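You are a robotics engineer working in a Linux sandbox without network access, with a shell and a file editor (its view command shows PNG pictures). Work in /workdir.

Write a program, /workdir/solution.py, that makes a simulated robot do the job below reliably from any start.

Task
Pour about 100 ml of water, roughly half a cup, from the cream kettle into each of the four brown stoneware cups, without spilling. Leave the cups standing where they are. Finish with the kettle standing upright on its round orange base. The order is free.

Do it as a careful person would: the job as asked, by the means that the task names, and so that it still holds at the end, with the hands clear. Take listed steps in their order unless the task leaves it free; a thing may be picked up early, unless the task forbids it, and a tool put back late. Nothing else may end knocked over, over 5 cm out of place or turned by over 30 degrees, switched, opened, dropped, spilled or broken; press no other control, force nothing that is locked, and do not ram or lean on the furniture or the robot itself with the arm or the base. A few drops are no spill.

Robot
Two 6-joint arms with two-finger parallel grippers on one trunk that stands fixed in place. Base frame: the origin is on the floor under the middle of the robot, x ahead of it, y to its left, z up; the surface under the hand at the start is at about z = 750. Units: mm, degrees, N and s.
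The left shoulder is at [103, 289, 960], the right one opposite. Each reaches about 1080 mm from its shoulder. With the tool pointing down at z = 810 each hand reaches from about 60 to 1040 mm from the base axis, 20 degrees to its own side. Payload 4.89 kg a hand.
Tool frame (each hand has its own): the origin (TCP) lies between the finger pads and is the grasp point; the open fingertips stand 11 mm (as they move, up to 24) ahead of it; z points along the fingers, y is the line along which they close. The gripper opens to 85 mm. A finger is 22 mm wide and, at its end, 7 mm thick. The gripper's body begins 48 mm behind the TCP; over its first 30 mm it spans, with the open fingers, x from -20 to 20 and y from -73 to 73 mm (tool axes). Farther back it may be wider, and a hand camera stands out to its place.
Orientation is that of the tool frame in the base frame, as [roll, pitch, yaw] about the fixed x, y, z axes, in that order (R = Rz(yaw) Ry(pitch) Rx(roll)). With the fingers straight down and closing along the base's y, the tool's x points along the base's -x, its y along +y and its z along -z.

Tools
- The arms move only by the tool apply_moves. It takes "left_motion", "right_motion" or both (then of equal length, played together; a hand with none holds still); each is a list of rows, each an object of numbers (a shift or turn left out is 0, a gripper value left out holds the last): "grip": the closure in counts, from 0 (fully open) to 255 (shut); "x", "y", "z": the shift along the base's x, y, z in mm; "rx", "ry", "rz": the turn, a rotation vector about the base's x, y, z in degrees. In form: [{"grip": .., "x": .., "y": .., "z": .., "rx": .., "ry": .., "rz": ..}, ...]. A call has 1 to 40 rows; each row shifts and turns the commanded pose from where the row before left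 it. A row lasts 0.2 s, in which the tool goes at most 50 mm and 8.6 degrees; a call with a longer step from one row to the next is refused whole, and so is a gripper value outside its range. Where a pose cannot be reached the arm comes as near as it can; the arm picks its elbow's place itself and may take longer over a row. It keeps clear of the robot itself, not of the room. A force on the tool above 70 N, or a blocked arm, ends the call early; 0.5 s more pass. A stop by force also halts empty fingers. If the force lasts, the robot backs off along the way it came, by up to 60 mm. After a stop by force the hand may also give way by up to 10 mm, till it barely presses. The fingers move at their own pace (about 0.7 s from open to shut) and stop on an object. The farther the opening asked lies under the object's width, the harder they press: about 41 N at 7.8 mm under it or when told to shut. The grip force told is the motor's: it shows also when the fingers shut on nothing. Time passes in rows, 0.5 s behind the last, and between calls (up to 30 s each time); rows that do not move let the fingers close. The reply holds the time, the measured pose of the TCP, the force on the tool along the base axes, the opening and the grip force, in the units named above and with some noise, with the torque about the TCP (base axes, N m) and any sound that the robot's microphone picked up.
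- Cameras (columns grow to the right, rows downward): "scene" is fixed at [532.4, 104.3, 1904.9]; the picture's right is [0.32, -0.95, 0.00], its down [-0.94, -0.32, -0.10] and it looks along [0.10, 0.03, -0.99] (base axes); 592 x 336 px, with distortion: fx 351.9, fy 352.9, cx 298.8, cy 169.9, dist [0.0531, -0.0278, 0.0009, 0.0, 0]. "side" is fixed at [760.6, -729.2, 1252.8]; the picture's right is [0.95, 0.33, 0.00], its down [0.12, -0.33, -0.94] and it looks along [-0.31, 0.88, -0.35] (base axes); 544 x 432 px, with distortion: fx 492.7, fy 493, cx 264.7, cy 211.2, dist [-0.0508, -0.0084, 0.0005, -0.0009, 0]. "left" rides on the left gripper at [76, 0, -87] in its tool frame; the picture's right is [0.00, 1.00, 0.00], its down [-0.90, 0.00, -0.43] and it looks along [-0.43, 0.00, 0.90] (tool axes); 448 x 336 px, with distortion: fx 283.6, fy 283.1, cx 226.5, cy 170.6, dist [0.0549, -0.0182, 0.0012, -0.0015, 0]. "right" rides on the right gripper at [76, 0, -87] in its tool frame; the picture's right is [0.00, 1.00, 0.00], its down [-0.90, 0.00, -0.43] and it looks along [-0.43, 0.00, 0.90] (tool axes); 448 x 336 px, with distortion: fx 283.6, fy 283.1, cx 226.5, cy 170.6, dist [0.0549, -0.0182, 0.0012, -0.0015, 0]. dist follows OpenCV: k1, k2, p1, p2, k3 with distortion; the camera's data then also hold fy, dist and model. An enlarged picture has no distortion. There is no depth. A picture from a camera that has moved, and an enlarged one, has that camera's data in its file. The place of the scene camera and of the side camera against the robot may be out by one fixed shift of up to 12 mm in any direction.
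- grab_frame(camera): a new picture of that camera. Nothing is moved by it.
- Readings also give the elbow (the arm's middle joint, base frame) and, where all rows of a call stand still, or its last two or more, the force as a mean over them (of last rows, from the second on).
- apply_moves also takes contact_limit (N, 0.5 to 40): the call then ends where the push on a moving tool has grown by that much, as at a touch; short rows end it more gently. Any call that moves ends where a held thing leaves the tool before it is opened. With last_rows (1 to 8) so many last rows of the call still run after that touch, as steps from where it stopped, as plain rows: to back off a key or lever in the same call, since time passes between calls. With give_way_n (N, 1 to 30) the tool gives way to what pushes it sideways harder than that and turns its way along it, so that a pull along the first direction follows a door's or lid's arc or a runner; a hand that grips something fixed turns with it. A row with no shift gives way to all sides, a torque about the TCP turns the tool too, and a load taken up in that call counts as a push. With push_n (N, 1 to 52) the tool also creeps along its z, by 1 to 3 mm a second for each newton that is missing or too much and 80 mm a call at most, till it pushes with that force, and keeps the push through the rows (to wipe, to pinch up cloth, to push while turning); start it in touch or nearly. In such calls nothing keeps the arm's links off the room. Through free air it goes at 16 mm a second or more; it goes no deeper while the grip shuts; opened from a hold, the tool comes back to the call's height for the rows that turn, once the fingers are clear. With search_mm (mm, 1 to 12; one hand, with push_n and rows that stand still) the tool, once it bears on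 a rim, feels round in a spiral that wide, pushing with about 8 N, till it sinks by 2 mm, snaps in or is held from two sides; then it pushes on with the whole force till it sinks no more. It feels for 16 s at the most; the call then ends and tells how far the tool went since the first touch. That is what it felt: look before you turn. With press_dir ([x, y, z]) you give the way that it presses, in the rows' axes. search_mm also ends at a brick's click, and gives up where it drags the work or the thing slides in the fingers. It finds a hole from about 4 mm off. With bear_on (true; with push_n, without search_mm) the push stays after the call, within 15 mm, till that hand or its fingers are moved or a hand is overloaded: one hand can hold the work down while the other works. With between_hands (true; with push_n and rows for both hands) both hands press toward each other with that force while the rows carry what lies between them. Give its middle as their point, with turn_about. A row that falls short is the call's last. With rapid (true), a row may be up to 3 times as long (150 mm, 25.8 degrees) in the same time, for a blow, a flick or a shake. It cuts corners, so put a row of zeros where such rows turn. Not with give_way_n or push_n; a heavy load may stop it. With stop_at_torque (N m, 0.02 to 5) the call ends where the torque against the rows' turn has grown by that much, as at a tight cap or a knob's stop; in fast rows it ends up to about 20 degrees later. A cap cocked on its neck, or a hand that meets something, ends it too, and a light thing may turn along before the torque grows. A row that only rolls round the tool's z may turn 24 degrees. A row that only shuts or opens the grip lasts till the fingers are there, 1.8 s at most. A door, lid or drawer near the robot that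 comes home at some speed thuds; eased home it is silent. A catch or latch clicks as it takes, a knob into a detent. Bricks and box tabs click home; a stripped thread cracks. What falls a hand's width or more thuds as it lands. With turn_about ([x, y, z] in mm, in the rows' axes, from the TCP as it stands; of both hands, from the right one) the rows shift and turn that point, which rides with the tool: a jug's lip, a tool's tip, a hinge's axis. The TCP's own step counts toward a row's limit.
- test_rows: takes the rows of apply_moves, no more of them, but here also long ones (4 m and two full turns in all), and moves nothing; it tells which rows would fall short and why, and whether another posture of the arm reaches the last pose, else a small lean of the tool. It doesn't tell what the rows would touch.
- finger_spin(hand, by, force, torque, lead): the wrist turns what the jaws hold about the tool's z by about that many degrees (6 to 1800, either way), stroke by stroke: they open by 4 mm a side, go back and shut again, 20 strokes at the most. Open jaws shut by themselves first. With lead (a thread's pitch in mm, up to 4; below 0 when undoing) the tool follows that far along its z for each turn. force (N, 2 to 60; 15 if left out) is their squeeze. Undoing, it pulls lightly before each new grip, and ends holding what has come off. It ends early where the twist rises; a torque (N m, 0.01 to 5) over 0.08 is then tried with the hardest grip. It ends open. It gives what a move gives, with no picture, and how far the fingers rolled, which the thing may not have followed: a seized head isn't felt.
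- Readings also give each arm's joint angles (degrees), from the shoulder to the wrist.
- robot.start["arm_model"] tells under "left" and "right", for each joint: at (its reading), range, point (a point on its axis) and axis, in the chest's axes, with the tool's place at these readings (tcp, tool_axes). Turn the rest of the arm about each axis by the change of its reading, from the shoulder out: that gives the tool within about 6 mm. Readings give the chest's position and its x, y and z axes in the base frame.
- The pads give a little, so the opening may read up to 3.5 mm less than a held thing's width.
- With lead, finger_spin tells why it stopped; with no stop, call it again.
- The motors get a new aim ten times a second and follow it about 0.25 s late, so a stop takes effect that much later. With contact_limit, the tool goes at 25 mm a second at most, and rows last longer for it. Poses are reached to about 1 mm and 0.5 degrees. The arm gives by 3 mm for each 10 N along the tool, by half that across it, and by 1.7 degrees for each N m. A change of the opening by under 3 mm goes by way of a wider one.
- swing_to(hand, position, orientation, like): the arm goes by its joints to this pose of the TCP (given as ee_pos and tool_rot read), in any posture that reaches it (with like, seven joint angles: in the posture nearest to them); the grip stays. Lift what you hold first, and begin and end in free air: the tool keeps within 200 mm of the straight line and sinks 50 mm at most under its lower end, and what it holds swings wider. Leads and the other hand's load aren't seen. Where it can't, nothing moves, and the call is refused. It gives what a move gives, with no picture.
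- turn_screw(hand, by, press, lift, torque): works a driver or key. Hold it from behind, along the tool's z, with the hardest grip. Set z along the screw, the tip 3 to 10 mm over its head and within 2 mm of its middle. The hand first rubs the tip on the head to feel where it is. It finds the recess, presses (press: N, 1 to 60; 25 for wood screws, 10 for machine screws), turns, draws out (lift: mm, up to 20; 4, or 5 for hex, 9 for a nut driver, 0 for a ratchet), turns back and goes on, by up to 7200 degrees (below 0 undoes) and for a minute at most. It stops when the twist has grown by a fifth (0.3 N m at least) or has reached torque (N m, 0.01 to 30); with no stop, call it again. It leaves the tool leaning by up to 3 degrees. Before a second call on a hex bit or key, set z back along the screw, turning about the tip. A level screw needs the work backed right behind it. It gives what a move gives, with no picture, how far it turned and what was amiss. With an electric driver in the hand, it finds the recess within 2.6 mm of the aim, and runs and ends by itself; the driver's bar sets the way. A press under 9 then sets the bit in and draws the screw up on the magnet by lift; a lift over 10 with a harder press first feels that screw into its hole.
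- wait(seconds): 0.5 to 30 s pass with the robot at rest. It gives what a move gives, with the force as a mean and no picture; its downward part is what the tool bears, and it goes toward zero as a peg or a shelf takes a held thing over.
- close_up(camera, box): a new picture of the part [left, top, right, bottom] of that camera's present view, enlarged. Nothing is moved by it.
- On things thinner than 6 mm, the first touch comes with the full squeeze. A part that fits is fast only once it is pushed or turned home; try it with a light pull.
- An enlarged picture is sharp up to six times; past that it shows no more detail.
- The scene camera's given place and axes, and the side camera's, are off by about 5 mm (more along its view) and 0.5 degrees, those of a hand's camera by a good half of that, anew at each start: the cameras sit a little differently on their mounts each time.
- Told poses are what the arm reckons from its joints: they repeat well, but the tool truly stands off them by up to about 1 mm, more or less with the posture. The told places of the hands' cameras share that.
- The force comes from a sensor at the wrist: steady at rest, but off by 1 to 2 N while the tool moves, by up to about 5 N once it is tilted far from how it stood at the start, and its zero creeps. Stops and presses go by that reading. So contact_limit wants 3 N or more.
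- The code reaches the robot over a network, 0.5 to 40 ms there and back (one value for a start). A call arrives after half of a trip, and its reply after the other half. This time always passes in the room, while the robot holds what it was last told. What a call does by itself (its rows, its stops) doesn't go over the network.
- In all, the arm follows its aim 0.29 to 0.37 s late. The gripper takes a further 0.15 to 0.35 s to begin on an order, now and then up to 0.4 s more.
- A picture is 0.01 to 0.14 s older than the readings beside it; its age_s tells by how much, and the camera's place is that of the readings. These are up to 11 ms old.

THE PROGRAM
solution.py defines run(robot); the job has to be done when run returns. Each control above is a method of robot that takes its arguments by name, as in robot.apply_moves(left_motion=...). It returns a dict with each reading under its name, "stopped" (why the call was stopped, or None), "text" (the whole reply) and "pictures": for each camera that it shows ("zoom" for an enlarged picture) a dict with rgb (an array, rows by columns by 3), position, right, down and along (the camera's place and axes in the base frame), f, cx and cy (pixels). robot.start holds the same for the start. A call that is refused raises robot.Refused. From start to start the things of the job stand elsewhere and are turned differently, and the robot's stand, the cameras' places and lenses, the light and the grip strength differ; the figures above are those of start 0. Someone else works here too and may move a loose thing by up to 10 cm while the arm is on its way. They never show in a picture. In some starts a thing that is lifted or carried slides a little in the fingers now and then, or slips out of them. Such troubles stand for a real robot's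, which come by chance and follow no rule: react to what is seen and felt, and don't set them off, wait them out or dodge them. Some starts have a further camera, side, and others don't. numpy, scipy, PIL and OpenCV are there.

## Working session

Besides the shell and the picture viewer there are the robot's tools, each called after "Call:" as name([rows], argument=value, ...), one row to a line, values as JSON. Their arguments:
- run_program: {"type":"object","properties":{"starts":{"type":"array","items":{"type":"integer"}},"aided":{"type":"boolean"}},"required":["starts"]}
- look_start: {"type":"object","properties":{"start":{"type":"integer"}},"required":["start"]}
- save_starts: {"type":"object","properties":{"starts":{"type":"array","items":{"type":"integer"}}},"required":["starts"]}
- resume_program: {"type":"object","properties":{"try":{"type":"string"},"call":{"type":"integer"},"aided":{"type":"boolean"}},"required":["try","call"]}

Start 0 reads:
time_s: 0.0
left_ee_pos: [401.6, 390.8, 1087.6]
left_tool_rot: [180.0, 0.0, -180.0]
left_wrist_force: [0.0, 0.0, 0.0]
left_torque: [0.0, 0.0, 0.0]
left_grip_width: 85.1
left_grip_force: 0.1
left_joint angles: [-18.2, -24.5, 0.0, 117.0, 92.5, 90.0, -18.2]
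left_elbow: [-105.0, 358.0, 1347.0]
right_ee_pos: [473.7, -20.4, 1114.1]
right_tool_rot: [-180.0, -0.1, 179.9]
right_wrist_force: [0.0, 0.0, 0.0]
right_torque: [0.0, 0.0, 0.0]
right_grip_width: 85.1
right_grip_force: 0.1
right_joint angles: [30.5, 9.3, 0.0, 84.2, 93.3, 90.0, 30.6]
right_elbow: [114.9, -379.0, 1379.1]
chest position: [0.2, -0.1, 960.2]
chest axes: [[1.0, -0.0002, 0.0], [0.0002, 1.0, 0.0], [0.0, 0.0, 1.0]]
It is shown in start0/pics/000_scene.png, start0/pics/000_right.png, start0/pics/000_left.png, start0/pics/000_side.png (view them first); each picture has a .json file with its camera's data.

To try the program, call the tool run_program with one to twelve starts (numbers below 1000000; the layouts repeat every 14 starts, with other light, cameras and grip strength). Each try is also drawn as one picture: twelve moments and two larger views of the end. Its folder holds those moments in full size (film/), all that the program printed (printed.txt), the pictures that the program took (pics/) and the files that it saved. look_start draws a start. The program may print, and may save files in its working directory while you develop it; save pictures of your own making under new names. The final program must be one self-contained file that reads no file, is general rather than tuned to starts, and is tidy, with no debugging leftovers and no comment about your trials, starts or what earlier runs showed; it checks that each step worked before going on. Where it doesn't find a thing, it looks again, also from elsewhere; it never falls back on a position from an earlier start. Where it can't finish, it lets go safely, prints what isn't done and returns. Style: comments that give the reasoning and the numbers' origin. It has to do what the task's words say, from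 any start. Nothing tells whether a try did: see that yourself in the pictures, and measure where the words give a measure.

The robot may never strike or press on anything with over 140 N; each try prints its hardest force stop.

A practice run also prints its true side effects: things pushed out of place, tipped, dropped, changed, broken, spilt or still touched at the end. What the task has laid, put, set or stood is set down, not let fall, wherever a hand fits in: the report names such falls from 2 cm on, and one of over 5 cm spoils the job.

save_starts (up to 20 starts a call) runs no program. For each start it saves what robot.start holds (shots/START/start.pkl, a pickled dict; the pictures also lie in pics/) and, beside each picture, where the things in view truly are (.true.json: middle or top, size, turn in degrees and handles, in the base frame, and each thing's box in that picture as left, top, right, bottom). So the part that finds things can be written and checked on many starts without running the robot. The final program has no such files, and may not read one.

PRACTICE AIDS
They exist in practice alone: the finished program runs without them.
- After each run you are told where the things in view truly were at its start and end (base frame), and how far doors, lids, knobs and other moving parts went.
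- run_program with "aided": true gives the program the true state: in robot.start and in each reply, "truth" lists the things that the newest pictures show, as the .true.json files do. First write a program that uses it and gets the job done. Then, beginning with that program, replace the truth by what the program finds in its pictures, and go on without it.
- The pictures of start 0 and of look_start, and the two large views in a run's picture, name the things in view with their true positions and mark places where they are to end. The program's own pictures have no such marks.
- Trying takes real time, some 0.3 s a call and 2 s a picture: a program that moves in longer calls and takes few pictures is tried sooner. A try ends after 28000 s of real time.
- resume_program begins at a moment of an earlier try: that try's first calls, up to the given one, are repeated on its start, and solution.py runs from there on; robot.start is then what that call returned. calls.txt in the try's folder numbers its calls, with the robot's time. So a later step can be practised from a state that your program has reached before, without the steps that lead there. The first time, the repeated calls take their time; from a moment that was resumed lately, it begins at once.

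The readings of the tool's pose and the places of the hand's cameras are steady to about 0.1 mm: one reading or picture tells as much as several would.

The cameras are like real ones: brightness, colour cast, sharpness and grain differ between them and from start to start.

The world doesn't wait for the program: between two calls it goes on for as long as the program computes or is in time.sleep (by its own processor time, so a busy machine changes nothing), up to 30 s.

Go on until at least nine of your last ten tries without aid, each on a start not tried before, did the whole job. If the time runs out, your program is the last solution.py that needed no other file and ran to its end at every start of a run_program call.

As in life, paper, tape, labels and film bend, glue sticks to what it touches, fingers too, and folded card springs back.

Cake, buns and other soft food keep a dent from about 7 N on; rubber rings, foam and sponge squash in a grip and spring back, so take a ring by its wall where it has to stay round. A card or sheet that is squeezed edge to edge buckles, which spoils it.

```bash
cd /workdir; ls -laR . | head -50; cat start0/pics/*.json; nproc; free -g; python3 -V
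```

```text
.:
total 16
drwxr-xr-x  4 agent agent 4096 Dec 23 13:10 .
drwxr-xr-x 22 root  root  4096 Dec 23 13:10 ..
drwxr-xr-x  2 agent agent 4096 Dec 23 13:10 pics
drwxr-xr-x  3 agent agent 4096 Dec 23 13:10 start0

./pics:
total 8
drwxr-xr-x 2 agent agent 4096 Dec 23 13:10 .
drwxr-xr-x 4 agent agent 4096 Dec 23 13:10 ..

./start0:
total 12
drwxr-xr-x 3 agent agent 4096 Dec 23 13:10 .
drwxr-xr-x 4 agent agent 4096 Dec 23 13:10 ..
drwxr-xr-x 2 agent agent 4096 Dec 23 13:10 pics

./start0/pics:
total 1004
drwxr-xr-x 2 agent agent   4096 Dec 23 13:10 .
drwxr-xr-x 3 agent agent   4096 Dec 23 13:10 ..
-rw-r--r-- 1 agent agent    270 Jan  1  1970 000_left.json
-rw-r--r-- 1 agent agent 229100 Jan  1  1970 000_left.png
-rw-r--r-- 1 agent agent    274 Jan  1  1970 000_right.json
-rw-r--r-- 1 agent agent 214787 Jan  1  1970 000_right.png
-rw-r--r-- 1 agent agent    270 Jan  1  1970 000_scene.json
-rw-r--r-- 1 agent agent 262757 Jan  1  1970 000_scene.png
-rw-r--r-- 1 agent agent    276 Jan  1  1970 000_side.json
-rw-r--r-- 1 agent agent 288374 Jan  1  1970 000_side.png
{"position": [326.4, 391.4, 1174.4], "right": [0.0003, 1.0, -0.0009], "down": [0.903, 0.0001, 0.4297], "along": [0.4297, -0.0011, -0.903], "f": 283.6, "cx": 226.5, "cy": 170.6, "fy": 283.1, "dist": [0.0549, -0.0182, 0.0012, -0.0015, 0], "model": "radial", "age_s": 0.02}{"position": [398.0, -19.6, 1200.2], "right": [0.0022, 1.0, -0.0008], "down": [0.9034, -0.0017, 0.4286], "along": [0.4286, -0.0016, -0.9034], "f": 283.6, "cx": 226.5, "cy": 170.6, "fy": 283.1, "dist": [0.0549, -0.0182, 0.0012, -0.0015, 0], "model": "radial", "age_s": 0.042}{"position": [532.4, 104.3, 1904.9], "right": [0.3241, -0.946, 0.0], "down": [-0.9412, -0.3224, -0.1012], "along": [0.0958, 0.0328, -0.9949], "f": 351.9, "cx": 298.8, "cy": 169.9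, "fy": 352.9, "dist": [0.0531, -0.0278, 0.0009, 0.0, 0], "model": "radial", "age_s": 0.023}{"position": [760.6, -729.2, 1252.8], "right": [0.9451, 0.3269, 0.0], "down": [0.1151, -0.3328, -0.9359], "along": [-0.3059, 0.8845, -0.3522], "f": 492.7, "cx": 264.7, "cy": 211.2, "fy": 493.0, "dist": [-0.0508, -0.0084, 0.0005, -0.0009, 0], "model": "radial", "age_s": 0.023}2
               total        used        free      shared  buff/cache   available
Mem:               3           0           3           0           0           3
Swap:              0           0           0
Python 3.13.15
```

View /workdir/start0/pics/000_scene.png

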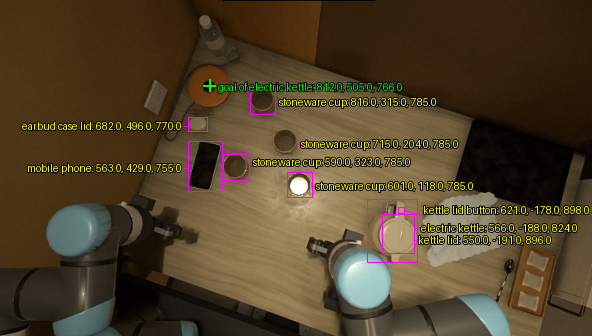

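View /workdir/start0/pics/000_right.png

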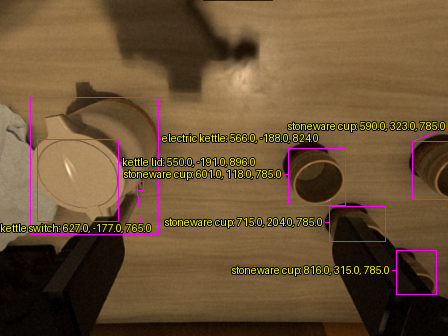

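View /workdir/start0/pics/000_left.png

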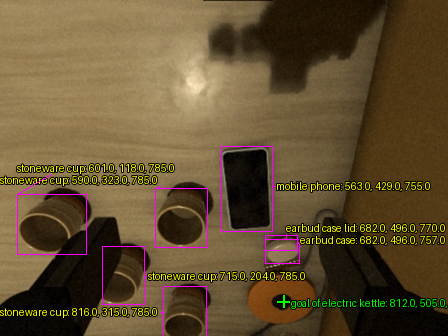

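View /workdir/start0/pics/000_side.png

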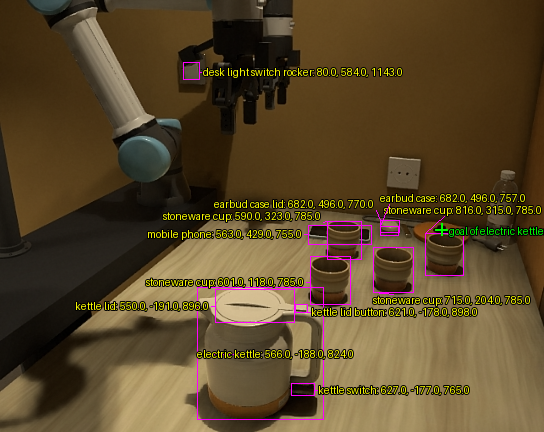

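Call:
save_starts(starts=[0,1,2,3,4,5,6,7,8,9,10,11,12,13,14,15,16,17,18,19])

```text
shots/0: start.pkl, pics/000_scene.true.json, pics/000_right.true.json, pics/000_left.true.json, pics/000_side.true.json
shots/1: start.pkl, pics/000_scene.true.json, pics/000_right.true.json, pics/000_left.true.json, pics/000_side.true.json
shots/2: start.pkl, pics/000_scene.true.json, pics/000_right.true.json, pics/000_left.true.json, pics/000_side.true.json
shots/3: start.pkl, pics/000_scene.true.json, pics/000_right.true.json, pics/000_left.true.json, pics/000_side.true.json
shots/4: start.pkl, pics/000_scene.true.json, pics/000_right.true.json, pics/000_left.true.json, pics/000_side.true.json
shots/5: start.pkl, pics/000_scene.true.json, pics/000_right.true.json, pics/000_left.true.json, pics/000_side.true.json
shots/6: start.pkl, pics/000_scene.true.json, pics/000_right.true.json, pics/000_left.true.json, pics/000_side.true.json
shots/7: start.pkl, pics/000_scene.true.json, pics/000_right.true.json, pics/000_left.true.json, pics/000_side.true.json
shots/8: start.pkl, pics/000_scene.true.json, pics/000_right.true.json, pics/000_left.true.json, pics/000_side.true.json
shots/9: start.pkl, pics/000_scene.true.json, pics/000_right.true.json, pics/000_left.true.json, pics/000_side.true.json
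shots/10: start.pkl, pics/000_scene.true.json, pics/000_right.true.json, pics/000_left.true.json, pics/000_side.true.json
shots/11: start.pkl, pics/000_scene.true.json, pics/000_right.true.json, pics/000_left.true.json, pics/000_side.true.json
shots/12: start.pkl, pics/000_scene.true.json, pics/000_right.true.json, pics/000_left.true.json, pics/000_side.true.json
shots/13: start.pkl, pics/000_scene.true.json, pics/000_right.true.json, pics/000_left.true.json, pics/000_side.true.json
shots/14: start.pkl, pics/000_scene.true.json, pics/000_right.true.json, pics/000_left.true.json, pics/000_side.true.json
shots/15: start.pkl, pics/000_scene.true.json, pics/000_right.true.json, pics/000_left.true.json, pics/000_side.true.json
shots/16: start.pkl, pics/000_scene.true.json, pics/000_right.true.json, pics/000_left.true.json, pics/000_side.true.json
shots/17: start.pkl, pics/000_scene.true.json, pics/000_right.true.json, pics/000_left.true.json, pics/000_side.true.json
shots/18: start.pkl, pics/000_scene.true.json, pics/000_right.true.json, pics/000_left.true.json, pics/000_side.true.json
shots/19: start.pkl, pics/000_scene.true.json, pics/000_right.true.json, pics/000_left.true.json, pics/000_side.true.json
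```

```bash
cd /workdir; ls shots/0 shots/0/pics; cat shots/0/pics/000_scene.true.json; echo; cat shots/0/pics/000_side.true.json; python3 -c "
import pickle
s=pickle.load(open('shots/0/start.pkl','rb'))
for k,v in s.items():
    if k=='pictures':
        for c,p in v.items(): print(c,{a:(b if a!='rgb' else (b.shape,b.dtype)) for a,b in p.items()})
    else: print(k,v)
"; pip list 2>/dev/null
```

```text
shots/0:
pics
start.pkl

shots/0/pics:
000_left.json
000_left.png
000_left.true.json
000_right.json
000_right.png
000_right.true.json
000_scene.json
000_scene.png
000_scene.true.json
000_side.json
000_side.png
000_side.true.json
{"time_s": 0.0, "things": [{"name": "electric kettle", "centre": [566.0, -188.0, 824.0], "size": [172.0, 124.0, 147.0], "yaw": 10.0, "tilt": 0, "foot_top_z": [750.0, 897.0], "handles": [[643.0, -174.0, 838.0]], "box": [367, 199, 417, 262]}, {"name": "stoneware cup", "centre": [715.0, 204.0, 785.0], "size": [75.0, 77.0, 71.0], "yaw": -91.0, "tilt": 0, "foot_top_z": [750.0, 821.0], "box": [273, 129, 297, 155]}, {"name": "stoneware cup", "centre": [816.0, 315.0, 785.0], "size": [75.0, 77.0, 71.0], "yaw": -66.0, "tilt": 0, "foot_top_z": [750.0, 821.0], "box": [250, 87, 275, 114]}, {"name": "stoneware cup", "centre": [590.0, 323.0, 785.0], "size": [75.0, 77.0, 71.0], "yaw": -14.0, "tilt": 0, "foot_top_z": [750.0, 821.0], "box": [223, 154, 249, 180]}, {"name": "stoneware cup", "centre": [601.0, 118.0, 785.0], "size": [75.0, 77.0, 71.0], "yaw": 138.0, "tilt": 0, "foot_top_z": [750.0, 821.0], "box": [287, 172, 312, 197]}, {"name": "kettle base", "top": [812.0, 505.0, 766.0], "size": [124.0, 124.0], "yaw": -90.0}, {"name": "kettle lid", "centre": [550.0, -191.0, 896.0], "handles": [[546.0, -198.0, 901.0]], "moves": "turns", "axis": [-0.18, 0.98, 0.0], "pivot":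 [610.0, -180.0, 898.0], "now": 0.0, "shut_open": [0.0, 80.0], "box": [382, 214, 414, 253]}, {"name": "kettle lid button", "centre": [621.0, -178.0, 898.0], "handles": [[621.0, -178.0, 900.0]], "moves": "slides", "axis": [0.0, 0.0, -1.0], "now": -0.0, "shut_open": [0.0, 3.0], "box": [398, 207, 404, 213]}, {"name": "mobile phone", "centre": [563.0, 429.0, 755.0], "size": [76.0, 156.0, 10.0], "yaw": -84.0, "tilt": 0, "foot_top_z": [750.0, 760.0], "box": [188, 141, 222, 191]}, {"name": "desk light switch rocker", "centre": [80.0, 584.0, 1143.0], "handles": [[80.0, 585.0, 1123.0]], "moves": "turns", "axis": [1.0, 0.0, 0.0], "pivot": [80.0, 586.0, 1143.0], "now": 7.0, "shut_open": [-7.0, 7.0]}, {"name": "kettle switch", "centre": [627.0, -177.0, 765.0], "handles": [[638.0, -175.0, 769.0]], "moves": "turns", "axis": [-0.18, 0.98, 0.0], "pivot": [603.0, -181.0, 765.0], "now": -0.0, "shut_open": [0.0, 14.0]}, {"name": "earbud case lid", "centre": [682.0, 496.0, 770.0], "handles": [[661.0, 487.0, 768.0]], "moves": "turns", "axis": [-0.41, 0.91, 0.0], "pivot": [704.0, 506.0, 764.0], "now": -0.0, "shut_open": [0.0, 100.0], "box": [188, 117, 207, 131]}, {"name": "earbud case", "centre": [682.0, 496.0, 757.0], "size": [62.0, 46.0, 14.0], "yaw": -66.0, "tilt": 0, "foot_top_z": [750.0, 764.0]}]}
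{"time_s": 0.0, "things": [{"name": "electric kettle", "centre": [566.0, -188.0, 824.0], "size": [172.0, 124.0, 147.0], "yaw": 10.0, "tilt": 0, "foot_top_z": [750.0, 897.0], "handles": [[643.0, -174.0, 838.0]], "box": [197, 287, 323, 419]}, {"name": "stoneware cup", "centre": [715.0, 204.0, 785.0], "size": [75.0, 77.0, 71.0], "yaw": -91.0, "tilt": 0, "foot_top_z": [750.0, 821.0], "box": [373, 247, 413, 292]}, {"name": "stoneware cup", "centre": [816.0, 315.0, 785.0], "size": [75.0, 77.0, 71.0], "yaw": -66.0, "tilt": 0, "foot_top_z": [750.0, 821.0], "box": [425, 233, 463, 275]}, {"name": "stoneware cup", "centre": [590.0, 323.0, 785.0], "size": [75.0, 77.0, 71.0], "yaw": -14.0, "tilt": 0, "foot_top_z": [750.0, 821.0], "box": [327, 221, 361, 259]}, {"name": "stoneware cup", "centre": [601.0, 118.0, 785.0], "size": [75.0, 77.0, 71.0], "yaw": 138.0, "tilt": 0, "foot_top_z": [750.0, 821.0], "box": [310, 256, 350, 304]}, {"name": "kettle base", "top": [812.0, 505.0, 766.0], "size": [124.0, 124.0], "yaw": -90.0}, {"name": "kettle lid", "centre": [550.0, -191.0, 896.0], "handles": [[546.0, -198.0, 901.0]], "moves": "turns", "axis": [-0.18, 0.98, 0.0], "pivot": [610.0, -180.0, 898.0], "now": 0.0, "shut_open": [0.0, 80.0], "box": [215, 289, 294, 322]}, {"name": "kettle lid button", "centre": [621.0, -178.0, 898.0], "handles": [[621.0, -178.0, 900.0]], "moves": "slides", "axis": [0.0, 0.0, -1.0], "now": -0.0, "shut_open": [0.0, 3.0], "box": [295, 304, 307, 312]}, {"name": "mobile phone", "centre": [563.0, 429.0, 755.0], "size": [76.0, 156.0, 10.0], "yaw": -84.0, "tilt": 0, "foot_top_z": [750.0, 760.0], "box": [308, 225, 371, 244]}, {"name": "desk light switch rocker", "centre": [80.0, 584.0, 1143.0], "handles": [[80.0, 585.0, 1123.0]], "moves": "turns", "axis": [1.0, 0.0, 0.0], "pivot":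 [80.0, 586.0, 1143.0], "now": 7.0, "shut_open": [-7.0, 7.0], "box": [183, 62, 199, 79]}, {"name": "kettle switch", "centre": [627.0, -177.0, 765.0], "handles": [[638.0, -175.0, 769.0]], "moves": "turns", "axis": [-0.18, 0.98, 0.0], "pivot": [603.0, -181.0, 765.0], "now": -0.0, "shut_open": [0.0, 14.0], "box": [291, 383, 314, 395]}, {"name": "earbud case lid", "centre": [682.0, 496.0, 770.0], "handles": [[661.0, 487.0, 768.0]], "moves": "turns", "axis": [-0.41, 0.91, 0.0], "pivot": [704.0, 506.0, 764.0], "now": -0.0, "shut_open": [0.0, 100.0], "box": [380, 220, 399, 232]}, {"name": "earbud case", "centre": [682.0, 496.0, 757.0], "size": [62.0, 46.0, 14.0], "yaw": -66.0, "tilt": 0, "foot_top_z": [750.0, 764.0], "box": [380, 226, 398, 235]}]}stopped None
text time_s: 0.0
left_ee_pos: [401.6, 390.8, 1087.6]
left_tool_rot: [180.0, 0.0, -180.0]
left_wrist_force: [0.0, 0.0, 0.0]
left_torque: [0.0, 0.0, 0.0]
left_grip_width: 85.1
left_grip_force: 0.1
left_joint angles: [-18.2, -24.5, 0.0, 117.0, 92.5, 90.0, -18.2]
left_elbow: [-105.0, 358.0, 1347.0]
right_ee_pos: [473.7, -20.4, 1114.1]
right_tool_rot: [-180.0, -0.1, 179.9]
right_wrist_force: [0.0, 0.0, 0.0]
right_torque: [0.0, 0.0, 0.0]
right_grip_width: 85.1
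right_grip_force: 0.1
right_joint angles: [30.5, 9.3, 0.0, 84.2, 93.3, 90.0, 30.6]
right_elbow: [114.9, -379.0, 1379.1]
chest position: [0.2, -0.1, 960.2]
chest axes: [[1.0, -0.0002, 0.0], [0.0002, 1.0, 0.0], [0.0, 0.0, 1.0]]
time_s 0.0
left_ee_pos [401.6, 390.8, 1087.6]
left_tool_rot [180.0, 0.0, -180.0]
left_wrist_force [0.0, 0.0, 0.0]
left_torque [0.0, 0.0, 0.0]
left_grip_width 85.1
left_grip_force 0.1
left_joint angles [-18.2, -24.5, 0.0, 117.0, 92.5, 90.0, -18.2]
left_elbow [-105.0, 358.0, 1347.0]
right_ee_pos [473.7, -20.4, 1114.1]
right_tool_rot [-180.0, -0.1, 179.9]
right_wrist_force [0.0, 0.0, 0.0]
right_torque [0.0, 0.0, 0.0]
right_grip_width 85.1
right_grip_force 0.1
right_joint angles [30.5, 9.3, 0.0, 84.2, 93.3, 90.0, 30.6]
right_elbow [114.9, -379.0, 1379.1]
chest position [0.2, -0.1, 960.2]
chest axes [[1.0, -0.0002, 0.0], [0.0002, 1.0, 0.0], [0.0, 0.0, 1.0]]
scene {'position': array([ 532.4,  104.3, 1904.9]), 'right': array([ 0.3241, -0.946 ,  0.    ]), 'down': array([-0.9412, -0.3224, -0.1012]), 'along': array([ 0.0958,  0.0328, -0.9949]), 'f': 351.9, 'cx': 298.8, 'cy': 169.9, 'fy': 352.9, 'dist': array([ 0.0531, -0.0278,  0.0009,  0.    ,  0.    ]), 'model': 'radial', 'age_s': 0.023, 'rgb': ((336, 592, 3), dtype('uint8'))}
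right {'position': array([ 398. ,  -19.6, 1200.2]), 'right': array([ 2.2e-03,  1.0e+00, -8.0e-04]), 'down': array([ 0.9034, -0.0017,  0.4286]), 'along': array([ 0.4286, -0.0016, -0.9034]), 'f': 283.6, 'cx': 226.5, 'cy': 170.6, 'fy': 283.1, 'dist': array([ 0.0549, -0.0182,  0.0012, -0.0015,  0.    ]), 'model': 'radial', 'age_s': 0.042, 'rgb': ((336, 448, 3), dtype('uint8'))}
left {'position': array([ 326.4,  391.4, 1174.4]), 'right': array([ 3.e-04,  1.e+00, -9.e-04]), 'down': array([9.030e-01, 1.000e-04, 4.297e-01]), 'along': array([ 0.4297, -0.0011, -0.903 ]), 'f': 283.6, 'cx': 226.5, 'cy': 170.6, 'fy': 283.1, 'dist': array([ 0.0549, -0.0182,  0.0012, -0.0015,  0.    ]), 'model': 'radial', 'age_s': 0.02, 'rgb': ((336, 448, 3), dtype('uint8'))}
side {'position': array([ 760.6, -729.2, 1252.8]), 'right': array([0.9451, 0.3269, 0.    ]), 'down': array([ 0.1151, -0.3328, -0.9359]), 'along': array([-0.3059,  0.8845, -0.3522]), 'f': 492.7, 'cx': 264.7, 'cy': 211.2, 'fy': 493.0, 'dist': array([-0.0508, -0.0084,  0.0005, -0.0009,  0.    ]), 'model': 'radial', 'age_s': 0.023, 'rgb': ((432, 544, 3), dtype('uint8'))}
arm_model {'left': {'at': [-18.19, -24.5, 0.0, 116.99, 92.48, 89.99, -18.2], 'range': [[-170.0, 170.0], [-95.0, 112.0], [0.0, 0.0], [2.0, 164.0], [-66.0, 273.0], [-170.0, 170.0], [-175.0, 175.0]], 'point': [[60.0, 420.0, 0.0], [103.1, 288.9, 0.0], [103.1, 288.9, 0.0], [-105.2, 358.3, 386.7], [266.8, 480.6, 369.7], [306.5, 360.0, 369.7], [401.5, 391.2, 269.6]], 'axis': [[0.0, 0.0, -1.0], [-0.3122, 0.95, 0.0], [0.0, 0.0, 0.0], [-0.3122, 0.95, 0.0], [0.3122, -0.95, 0.0], [0.95, 0.3122, -0.0003], [0.0002, 0.0002, 1.0]], 'slides': [False, False, False, False, False, False, False], 'tcp': [401.4, 391.1, 127.6], 'tool_axes': [[-1.0, 0.0001, 0.0002], [0.0001, 1.0, -0.0002], [-0.0002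, -0.0002, -1.0]]}, 'right': {'at': [30.51, 9.26, 0.0, 84.16, 93.34, 89.96, 30.63], 'range': [[-170.0, 170.0], [-95.0, 112.0], [0.0, 0.0], [2.0, 164.0], [-66.0, 273.0], [-170.0, 170.0], [-175.0, 175.0]], 'point': [[60.0, -420.0, 0.0], [-10.1, -301.1, 0.0], [-10.1, -301.1, 0.0], [115.4, -379.2, 419.5], [452.5, -180.6, 396.1], [388.0, -71.2, 396.1], [474.0, -20.4, 296.0]], 'axis': [[0.0, 0.0, 1.0], [-0.5077, 0.8615, 0.0], [0.0, 0.0, 0.0], [-0.5077, 0.8615, 0.0], [0.5077, -0.8615, 0.0], [-0.8615, -0.5077, 0.0014], [-0.0015, -0.0002, -1.0]], 'slides': [False, False, False, False, False, False, False], 'tcp': [473.8, -20.4, 153.9], 'tool_axes': [[-1.0, 0.0021, 0.0015], [0.0021, 1.0, -0.0002], [-0.0015, -0.0002, -1.0]]}}
```

```bash
cd /workdir; mkdir -p v; python3 -c "
import pickle,cv2,numpy as np
ims=[]
for i in range(20):
    s=pickle.load(open(f'shots/{i}/start.pkl','rb'))
    p=s['pictures']
    print(i,{c:p[c]['rgb'].shape[:2] for c in p}, p['scene']['position'],p['scene']['along'],p['scene']['f'], p.get('side',{}).get('position'), s['left_ee_pos'],s['right_ee_pos'],s['chest position'])
    im=cv2.resize(p['scene']['rgb'][:,:,::-1],(592,336)).copy()
    cv2.putText(im,str(i),(5,25),0,1,(0,255,0),2)
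    ims.append(im)
cv2.imwrite('v/a.png',np.vstack([np.hstack(ims[i:i+3]) for i in range(0,9,3)]))
cv2.imwrite('v/b.png',np.vstack([np.hstack(ims[i:i+3]) for i in range(9,18,3)]))
"
```

```text
0 {'scene': (336, 592), 'right': (336, 448), 'left': (336, 448), 'side': (432, 544)} [ 532.4  104.3 1904.9] [ 0.0958  0.0328 -0.9949] 351.9 [ 760.6 -729.2 1252.8] [401.6, 390.8, 1087.6] [473.7, -20.4, 1114.1] [0.2, -0.1, 960.2]
1 {'scene': (336, 592), 'right': (336, 448), 'left': (336, 448), 'side': (432, 544)} [ 446.6  -24.6 1829.1] [ 0.1698  0.1141 -0.9788] 253.3 [ 637.7 -784.8 1123.3] [430.4, 358.8, 1054.1] [621.4, -178.8, 1066.0] [0.0, 0.1, 960.2]
2 {'scene': (336, 592), 'right': (336, 448), 'left': (336, 448), 'side': (432, 544)} [ 568.5  154.  1859.3] [ 0.1678  0.0305 -0.9854] 387.6 [ 389.2 -571.9 1322.9] [589.4, 334.7, 1083.4] [469.4, -68.5, 1128.0] [-0.0, -0.0, 959.9]
3 {'scene': (336, 592), 'right': (336, 448), 'left': (336, 448), 'side': (432, 544)} [ 657.3  330.2 1864.8] [ 0.059  -0.0895 -0.9942] 277.9 [ 737.5 -583.  1256.1] [491.5, 413.9, 1104.6] [555.8, -75.0, 1095.8] [0.0, -0.1, 960.0]
4 {'scene': (336, 592), 'right': (336, 448), 'left': (336, 448), 'side': (432, 544)} [ 847.8  345.1 1874.5] [-0.2738 -0.1759 -0.9456] 307.6 [ 298.1 -586.1 1334.3] [380.5, 411.6, 1071.6] [471.7, -51.8, 1131.0] [0.1, 0.1, 959.9]
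5 {'scene': (336, 592), 'right': (336, 448), 'left': (336, 448), 'side': (432, 544)} [ 901.2  141.1 1759.4] [-0.3277 -0.018  -0.9446] 278.4 [ 283.5 -573.2 1248.8] [553.5, 414.8, 1081.2] [468.2, -77.0, 1149.7] [0.1, -0.1, 960.2]
6 {'scene': (336, 592), 'right': (336, 448), 'left': (336, 448), 'side': (432, 544)} [ 818.   299.  1845.9] [-0.149  -0.1152 -0.9821] 291.8 [ 581.9 -938.9 1346.8] [431.7, 428.6, 1071.9] [470.4, -61.8, 1141.6] [-0.1, -0.2, 960.3]
7 {'scene': (336, 592), 'right': (336, 448), 'left': (336, 448), 'side': (432, 544)} [ 700.8  235.3 1853.9] [-0.1277 -0.0585 -0.9901] 295.7 [ 611.4 -642.9 1233.9] [394.6, 399.2, 1098.8] [557.0, -60.7, 1100.5] [-0.2, 0.1, 960.1]
8 {'scene': (336, 592), 'right': (336, 448), 'left': (336, 448), 'side': (432, 544)} [ 768.7  286.2 1829.7] [-0.1048 -0.1404 -0.9845] 274.9 [ 355.8 -949.8 1312. ] [437.1, 350.9, 1097.4] [551.6, -100.5, 1084.2] [-0.1, 0.0, 960.0]
9 {'scene': (336, 592), 'right': (336, 448), 'left': (336, 448), 'side': (432, 544)} [ 540.   -78.9 1839.4] [ 0.0307  0.268  -0.9629] 291.9 [ 110.2 -578.5 1143.9] [461.6, 317.9, 1061.4] [470.6, -59.0, 1115.8] [-0.1, -0.2, 960.1]
10 {'scene': (336, 592), 'right': (336, 448), 'left': (336, 448), 'side': (432, 544)} [ 834.  -106.4 1973.1] [-0.1546  0.0593 -0.9862] 339.5 [ 495.1 -943.5 1251.1] [534.6, 430.7, 1073.5] [445.5, -511.0, 1068.5] [-0.1, -0.0, 960.0]
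11 {'scene': (336, 592), 'right': (336, 448), 'left': (336, 448), 'side': (432, 544)} [ 634.8  217.3 1910.2] [-0.0248 -0.1479 -0.9887] 238.3 [ 127.9 -680.8 1193.6] [584.9, 364.3, 1147.7] [543.9, -135.2, 1097.2] [-0.1, 0.1, 959.9]
12 {'scene': (336, 592), 'right': (336, 448), 'left': (336, 448), 'side': (432, 544)} [ 794.   231.7 1885.1] [-0.038  -0.0779 -0.9962] 257.1 [ 720.8 -680.2 1216.8] [509.2, 320.4, 1125.8] [538.0, -159.3, 1134.9] [-0.1, 0.1, 960.1]
13 {'scene': (336, 592), 'right': (336, 448), 'left': (336, 448), 'side': (432, 544)} [ 423.4  287.3 1818. ] [ 0.2359 -0.0592 -0.97  ] 269.4 [ 812.4 -599.6 1238.7] [523.4, 299.0, 1120.1] [537.6, -156.6, 1130.1] [0.0, 0.0, 960.1]
14 {'scene': (336, 592), 'right': (336, 448), 'left': (336, 448), 'side': (432, 544)} [ 664.5  196.5 1904.6] [ 0.0073 -0.0043 -1.    ] 321.6 [ 806.7 -744.3 1160.2] [428.3, 423.8, 1154.3] [553.7, -85.3, 1067.1] [-0.2, 0.1, 960.1]
15 {'scene': (336, 592), 'right': (336, 448), 'left': (336, 448), 'side': (432, 544)} [ 921.7  211.7 1804.6] [-0.3218 -0.0925 -0.9423] 286.9 [  246.4 -1059.6  1204.9] [445.7, 340.1, 1088.5] [555.0, -79.8, 1091.6] [0.1, 0.1, 959.8]
16 {'scene': (336, 592), 'right': (336, 448), 'left': (336, 448), 'side': (432, 544)} [ 762.5  273.6 1864.9] [-0.0555 -0.1356 -0.9892] 276.3 [ 811.  -644.  1279.1] [547.8, 391.9, 1093.0] [590.1, -88.2, 1064.0] [-0.0, -0.1, 960.0]
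17 {'scene': (336, 592), 'right': (336, 448), 'left': (336, 448), 'side': (432, 544)} [ 843.9 -122.3 2140.1] [-0.1619  0.2056 -0.9652] 447.1 [ 489.3 -556.1 1300.6] [592.8, 435.7, 1111.3] [474.0, -14.1, 1148.0] [-0.0, -0.2, 960.0]
18 {'scene': (336, 592), 'right': (336, 448), 'left': (336, 448), 'side': (432, 544)} [ 844.5  221.7 1884.4] [-0.2487  0.0134 -0.9685] 314.2 [ 209.4 -590.4 1214.9] [407.9, 384.3, 1138.5] [474.8, -3.6, 1119.8] [-0.1, 0.0, 960.1]
19 {'scene': (336, 592), 'right': (336, 448), 'left': (336, 448), 'side': (432, 544)} [ 560.7  177.9 1794.9] [ 0.1255 -0.0637 -0.99  ] 286.3 [ 677.3 -656.3 1258.5] [483.4, 283.6, 1152.1] [543.1, -139.5, 1112.8] [0.1, -0.1, 960.1]
```

View /workdir/v/a.png

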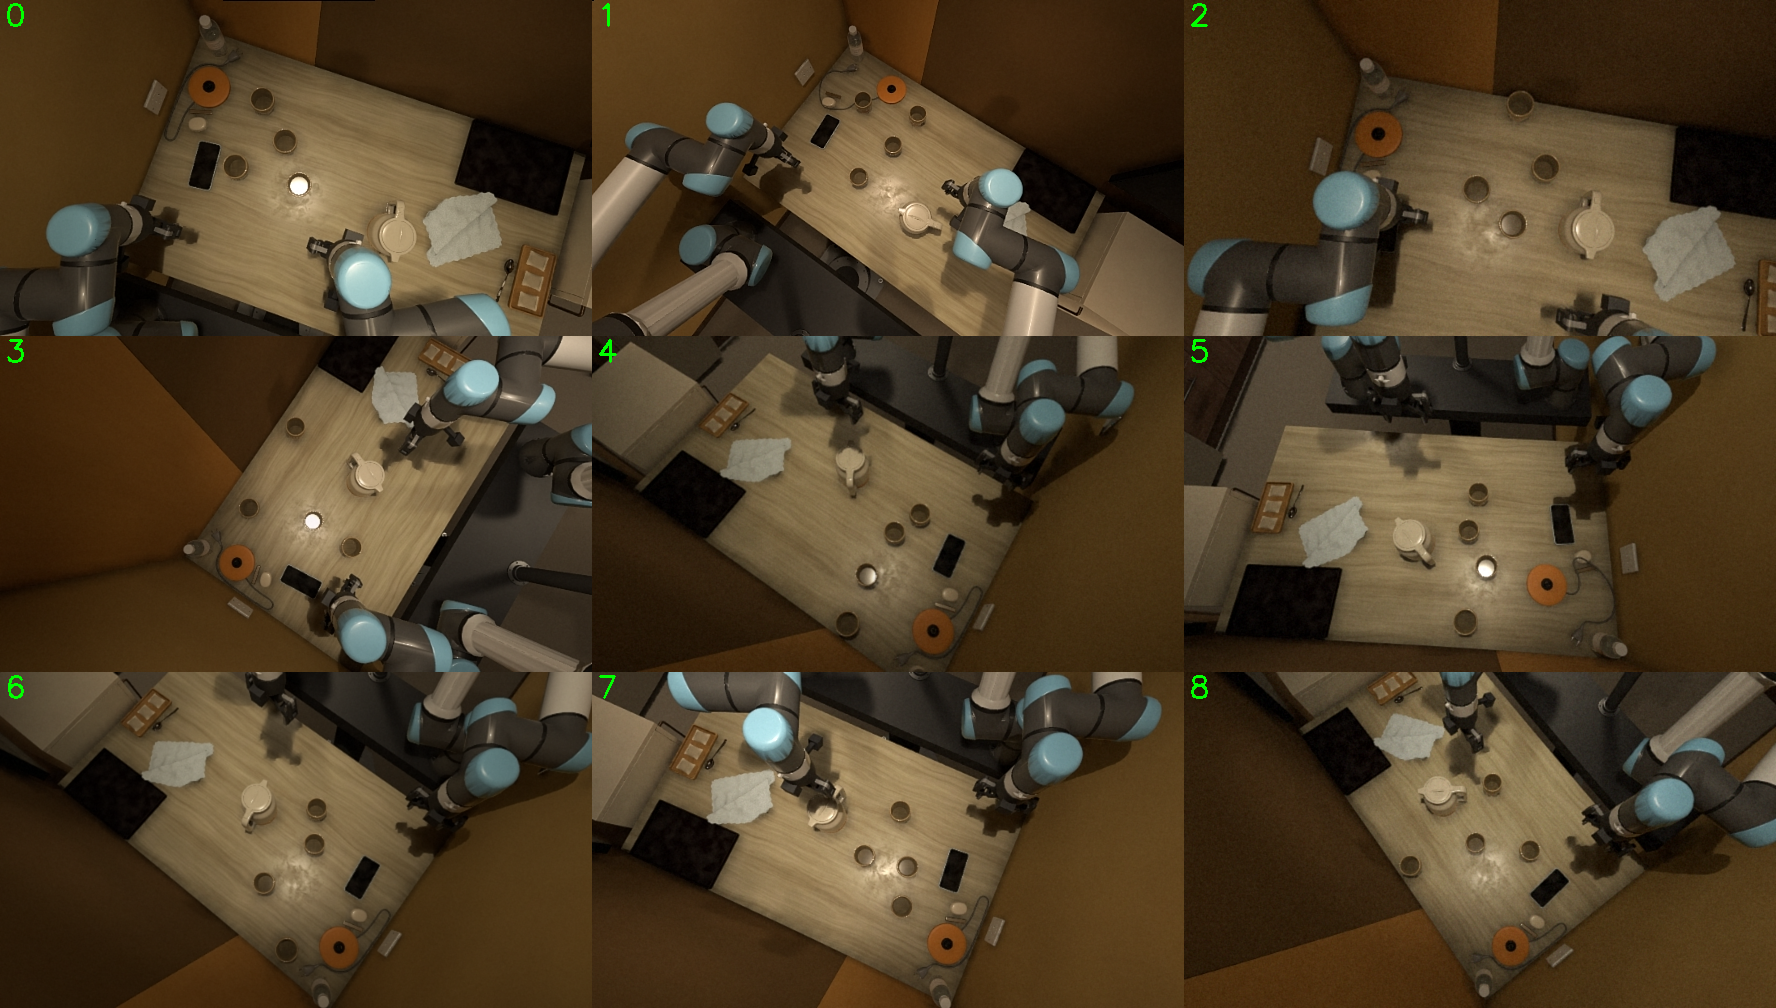

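View /workdir/v/b.png

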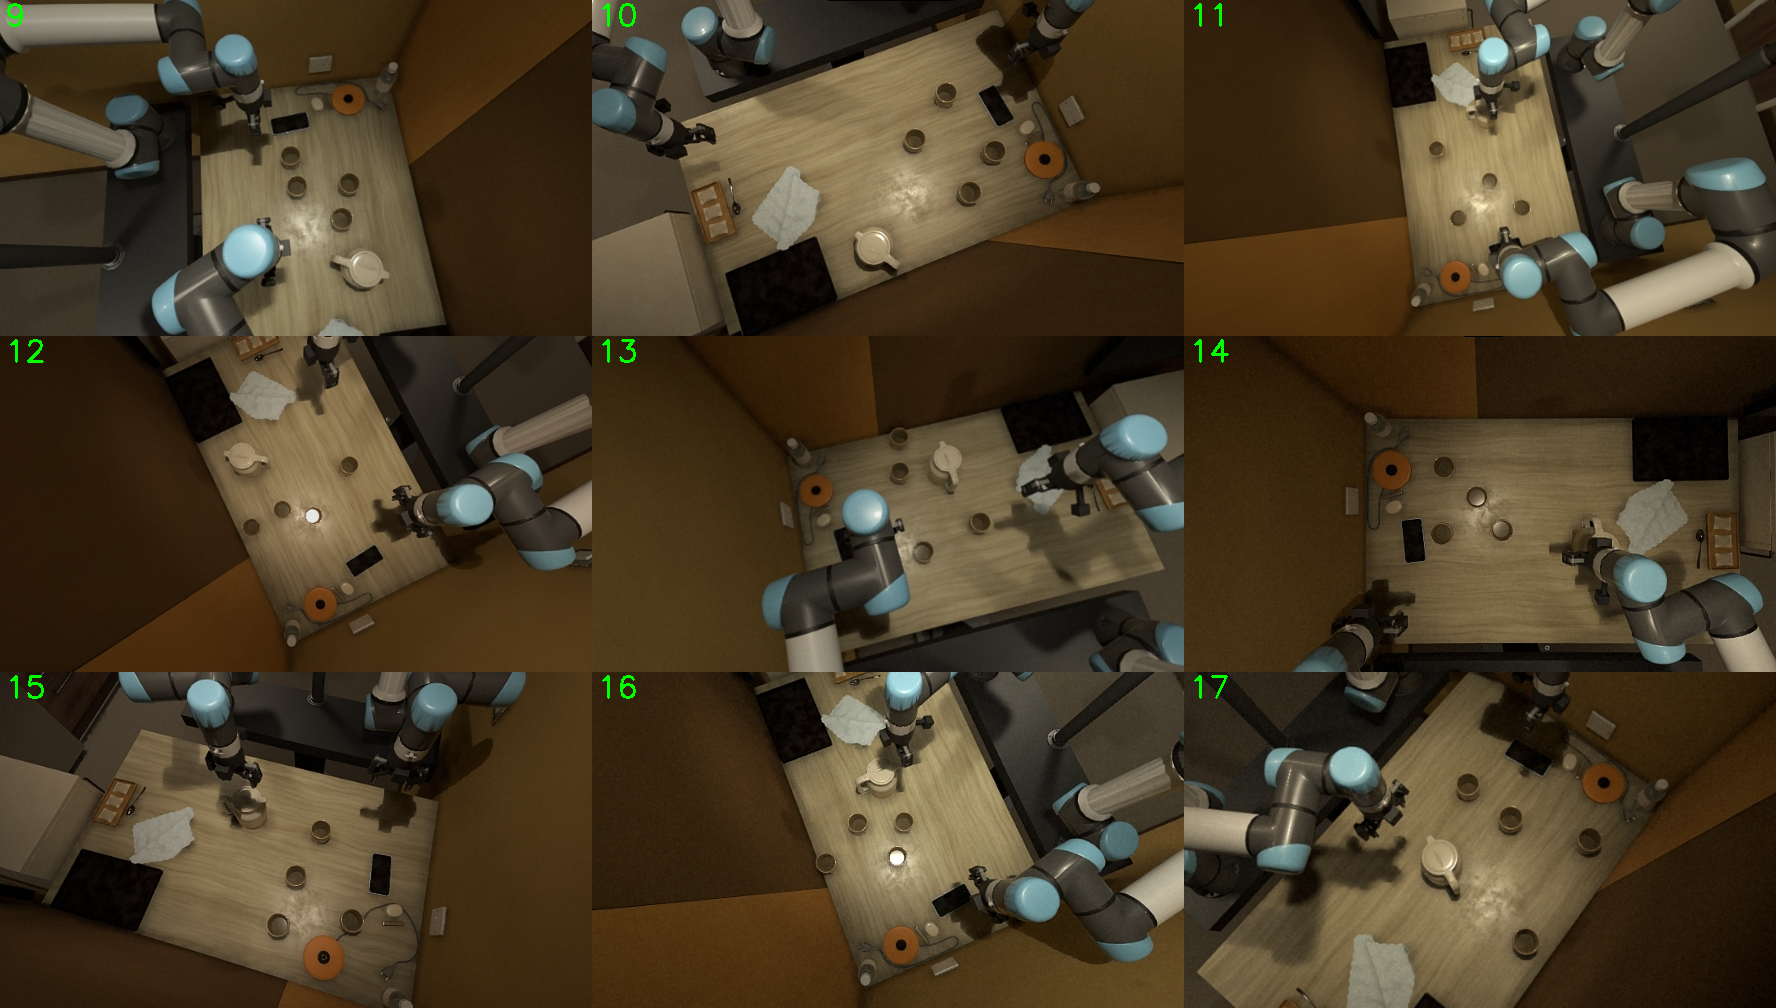

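```bash
cd /workdir; cat > tr.py <<'E'
import json,glob,pickle
def truth(i):
    T={}
    for f in glob.glob(f'/workdir/shots/{i}/pics/*.true.json'):
        for t in json.load(open(f))['things']:
            T[(t['name'],tuple(t.get('centre',t.get('top',[]))))]=t
    return list(T.values())
def start(i): return pickle.load(open(f'/workdir/shots/{i}/start.pkl','rb'))
E
python3 -c "
from tr import *
for i in range(20):
    print('---',i)
    for t in sorted(truth(i),key=lambda t:t['name']):
        if 'moves' in t: continue
        if i>=14 and 'kettle' not in t['name']: continue
        print('  ',t['name'],[int(a) for a in t.get('centre',t.get('top'))],[int(a) for a in t.get('size',[])],t.get('yaw'),t.get('handles',''), t.get('foot_top_z') if 'kettle' in t['name'] else '')
"
```

```text
--- 0
   earbud case [682, 496, 757] [62, 46, 14] -66.0  
   electric kettle [566, -188, 824] [172, 124, 147] 10.0 [[643.0, -174.0, 838.0]] [750.0, 897.0]
   kettle base [812, 505, 766] [124, 124] -90.0  None
   mobile phone [563, 429, 755] [76, 156, 10] -84.0  
   stoneware cup [715, 204, 785] [75, 77, 71] -91.0  
   stoneware cup [816, 315, 785] [75, 77, 71] -66.0  
   stoneware cup [590, 323, 785] [75, 77, 71] -14.0  
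   stoneware cup [601, 118, 785] [75, 77, 71] 138.0  
--- 1
   cleaning cloth [695, -411, 755] [] None  
   earbud case [732, 496, 757] [62, 46, 14] -66.0  
   electric kettle [520, -122, 824] [172, 124, 147] -77.0 [[537.0, -199.0, 838.0]] [750.0, 897.0]
   kettle base [947, 296, 766] [124, 124] -89.0  None
   mobile phone [613, 429, 755] [76, 156, 10] -84.0  
   stoneware cup [717, 133, 785] [75, 77, 71] -149.0  
   stoneware cup [892, 122, 785] [75, 77, 71] -138.0  
   stoneware cup [811, 355, 785] [75, 77, 71] 163.0  
   stoneware cup [525, 175, 785] [75, 77, 71] -61.0  
--- 2
   bottle cap [950, 523, 924] [31, 31, 14] -52.0  
   earbud case [682, 496, 757] [62, 46, 14] -66.0  
   electric kettle [660, -113, 824] [172, 124, 147] 1.0 [[738.0, -112.0, 838.0]] [750.0, 897.0]
   kettle base [812, 505, 766] [124, 124] -90.0  None
   kettle base [812, 505, 764] [138, 138, 29] -90.0  [750.0, 779.0]
   kettle cord [744, 565, 753] [] None  None
   lipstick [724, 503, 755] [74, 15, 11] -74.0  
   mobile phone [563, 429, 755] [76, 156, 10] -84.0  
   stoneware cup [959, 114, 785] [75, 77, 71] 172.0  
   stoneware cup [793, 15, 785] [75, 77, 71] -92.0  
   stoneware cup [700, 192, 785] [75, 77, 71] -7.0  
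   stoneware cup [625, 78, 785] [75, 77, 71] -134.0  
--- 3
   earbud case [682, 546, 757] [62, 46, 14] -66.0  
   electric kettle [589, 10, 824] [172, 124, 147] -23.0 [[661.0, -20.0, 838.0]] [750.0, 897.0]
   kettle base [812, 555, 766] [124, 124] -90.0  None
   lipstick [725, 553, 755] [74, 15, 11] -74.0  
   mobile phone [563, 479, 755] [76, 156, 10] -84.0  
   stoneware cup [884, 352, 785] [75, 77, 71] -14.0  
   stoneware cup [911, -11, 785] [75, 77, 71] 96.0  
   stoneware cup [652, 258, 785] [75, 77, 71] -129.0  
   stoneware cup [478, 262, 785] [75, 77, 71] 145.0  
--- 4
   earbud case [682, 496, 757] [62, 46, 14] -66.0  
   electric kettle [501, -35, 824] [172, 124, 147] 33.0 [[566.0, 8.0, 838.0]] [750.0, 897.0]
   kettle base [812, 505, 766] [124, 124] -90.0  None
   mobile phone [563, 429, 755] [76, 156, 10] -84.0  
   stoneware cup [784, 222, 785] [75, 77, 71] 120.0  
   stoneware cup [943, 257, 785] [75, 77, 71] 42.0  
   stoneware cup [502, 263, 785] [75, 77, 71] -3.0  
   stoneware cup [610, 222, 785] [75, 77, 71] -121.0  
--- 5
   earbud case [732, 496, 757] [62, 46, 14] -66.0  
   electric kettle [731, -87, 824] [172, 124, 147] 44.0 [[788.0, -32.0, 838.0]] [750.0, 897.0]
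   kettle base [834, 367, 766] [124, 124] -173.0  None
   kettle base [834, 367, 764] [138, 138, 29] -173.0  [750.0, 779.0]
   kettle cord [839, 523, 761] [] None  None
   lipstick [774, 503, 755] [74, 15, 11] -74.0  
   mobile phone [613, 429, 755] [76, 156, 10] -84.0  
   stoneware cup [791, 155, 785] [75, 77, 71] 127.0  
   stoneware cup [966, 98, 785] [75, 77, 71] -177.0  
   stoneware cup [527, 110, 785] [75, 77, 71] -14.0  
   stoneware cup [671, 84, 785] [75, 77, 71] -111.0  
--- 6
   earbud case [732, 496, 757] [62, 46, 14] -66.0  
   electric kettle [657, -24, 824] [172, 124, 147] 13.0 [[734.0, -7.0, 838.0]] [750.0, 897.0]
   kettle base [862, 505, 766] [124, 124] -90.0  None
   mobile phone [613, 429, 755] [76, 156, 10] -84.0  
   stoneware cup [973, 362, 785] [75, 77, 71] -152.0  
   stoneware cup [850, 162, 785] [75, 77, 71] -10.0  
   stoneware cup [631, 218, 785] [75, 77, 71] 97.0  
   stoneware cup [520, 144, 785] [75, 77, 71] -19.0  
--- 7
   electric kettle [557, -71, 824] [172, 124, 147] 170.0 [[479.0, -58.0, 838.0]] [750.0, 897.0]
   kettle base [812, 505, 766] [124, 124] -90.0  None
   mobile phone [563, 429, 755] [76, 156, 10] -84.0  
   stoneware cup [759, 304, 785] [75, 77, 71] -15.0  
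   stoneware cup [625, 266, 785] [75, 77, 71] 19.0  
   stoneware cup [653, 109, 785] [75, 77, 71] -40.0  
   stoneware cup [453, 160, 785] [75, 77, 71] 144.0  
--- 8
   earbud case [682, 496, 757] [62, 46, 14] -66.0  
   electric kettle [679, -87, 824] [172, 124, 147] 147.0 [[613.0, -45.0, 838.0]] [750.0, 897.0]
   kettle base [812, 505, 766] [124, 124] -90.0  None
   mobile phone [563, 429, 755] [76, 156, 10] -84.0  
   stoneware cup [691, 125, 785] [75, 77, 71] 34.0  
   stoneware cup [935, 50, 785] [75, 77, 71] -141.0  
   stoneware cup [544, 271, 785] [75, 77, 71] -40.0  
   stoneware cup [497, -25, 785] [75, 77, 71] -146.0  
--- 9
   earbud case [682, 496, 757] [62, 46, 14] -66.0  
   electric kettle [723, -133, 824] [172, 124, 147] 156.0 [[651.0, -102.0, 838.0]] [750.0, 897.0]
   kettle base [812, 505, 766] [124, 124] -90.0  None
   lipstick [724, 503, 755] [74, 15, 11] -74.0  
   mobile phone [563, 429, 755] [76, 156, 10] -84.0  
   stoneware cup [749, 146, 785] [75, 77, 71] -74.0  
   stoneware cup [702, 25, 785] [75, 77, 71] 117.0  
   stoneware cup [550, 274, 785] [75, 77, 71] 138.0  
   stoneware cup [560, 158, 785] [75, 77, 71] -93.0  
--- 10
   bamboo dish [560, -658, 757] [105, 200, 14] -89.0  
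   cleaning cloth [645, -411, 755] [] None  
   earbud case [682, 496, 757] [62, 46, 14] -66.0  
   electric kettle [889, -161, 824] [172, 124, 147] 32.0 [[956.0, -119.0, 838.0]] [750.0, 897.0]
   kettle base [812, 505, 766] [124, 124] -90.0  None
   lipstick [725, 503, 755] [74, 15, 11] -74.0  
   mobile phone [563, 429, 755] [76, 156, 10] -84.0  
   stoneware cup [825, 197, 785] [75, 77, 71] 93.0  
   stoneware cup [724, 334, 785] [75, 77, 71] -8.0  
   stoneware cup [584, 92, 785] [75, 77, 71] -120.0  
   stoneware cup [467, 260, 785] [75, 77, 71] -127.0  
   tea bag [497, -660, 760] [] None  
   tea bag [560, -658, 760] [] None  
   tea bag [623, -656, 760] [] None  
   teaspoon [532, -578, 757] [140, 29, 14] -2.0 [[512.0, -578.0, 757.0]] 
--- 11
   earbud case [682, 496, 757] [62, 46, 14] -66.0  
   electric kettle [549, -219, 824] [172, 124, 147] -2.0 [[628.0, -221.0, 838.0]] [750.0, 897.0]
   kettle base [812, 505, 766] [124, 124] -90.0  None
   lipstick [725, 503, 755] [74, 15, 11] -74.0  
   mobile phone [563, 429, 755] [76, 156, 10] -84.0  
   stoneware cup [753, 251, 785] [75, 77, 71] 58.0  
   stoneware cup [801, -84, 785] [75, 77, 71] -179.0  
   stoneware cup [459, 257, 785] [75, 77, 71] -69.0  
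   stoneware cup [581, 109, 785] [75, 77, 71] 128.0  
--- 12
   electric kettle [864, -108, 824] [172, 124, 147] 146.0 [[799.0, -64.0, 838.0]] [750.0, 897.0]
   kettle base [862, 555, 766] [124, 124] -90.0  None
   mobile phone [613, 479, 755] [76, 156, 10] -84.0  
   stoneware cup [977, 143, 785] [75, 77, 71] 179.0  
   stoneware cup [832, 132, 785] [75, 77, 71] 77.0  
   stoneware cup [727, 211, 785] [75, 77, 71] 104.0  
   stoneware cup [499, 88, 785] [75, 77, 71] -67.0  
--- 13
   earbud case [682, 496, 757] [62, 46, 14] -66.0  
   electric kettle [755, -17, 824] [172, 124, 147] -177.0 [[676.0, -21.0, 838.0]] [750.0, 897.0]
   kettle base [812, 505, 766] [124, 124] -90.0  None
   mobile phone [563, 429, 755] [76, 156, 10] -84.0  
   stoneware cup [939, 123, 785] [75, 77, 71] -49.0  
   stoneware cup [794, 158, 785] [75, 77, 71] -124.0  
   stoneware cup [469, 148, 785] [75, 77, 71] -90.0  
   stoneware cup [524, -88, 785] [75, 77, 71] -131.0  
--- 14
   electric kettle [566, -188, 824] [172, 124, 147] 10.0 [[643.0, -174.0, 838.0]] [750.0, 897.0]
   kettle base [812, 505, 766] [124, 124] -90.0  None
--- 15
   electric kettle [520, -122, 824] [172, 124, 147] -77.0 [[537.0, -199.0, 838.0]] [750.0, 897.0]
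   kettle base [947, 296, 766] [124, 124] -89.0  None
--- 16
   electric kettle [659, -113, 824] [172, 124, 147] 1.0 [[738.0, -112.0, 838.0]] [750.0, 897.0]
   kettle base [812, 505, 766] [124, 124] -90.0  None
   kettle base [812, 505, 764] [138, 138, 29] -90.0  [750.0, 779.0]
   kettle cord [744, 565, 753] [] None  None
--- 17
   electric kettle [589, 10, 824] [172, 124, 147] -23.0 [[661.0, -20.0, 838.0]] [750.0, 897.0]
   kettle base [812, 555, 766] [124, 124] -90.0  None
   kettle base [812, 555, 764] [138, 138, 29] -90.0  [750.0, 779.0]
   kettle cord [744, 615, 753] [] None  None
--- 18
   electric kettle [501, -35, 824] [172, 124, 147] 33.0 [[566.0, 8.0, 838.0]] [750.0, 897.0]
   kettle base [812, 505, 766] [124, 124] -90.0  None
--- 19
   electric kettle [731, -87, 824] [172, 124, 147] 44.0 [[788.0, -32.0, 838.0]] [750.0, 897.0]
   kettle base [834, 367, 766] [124, 124] -173.0  None
```

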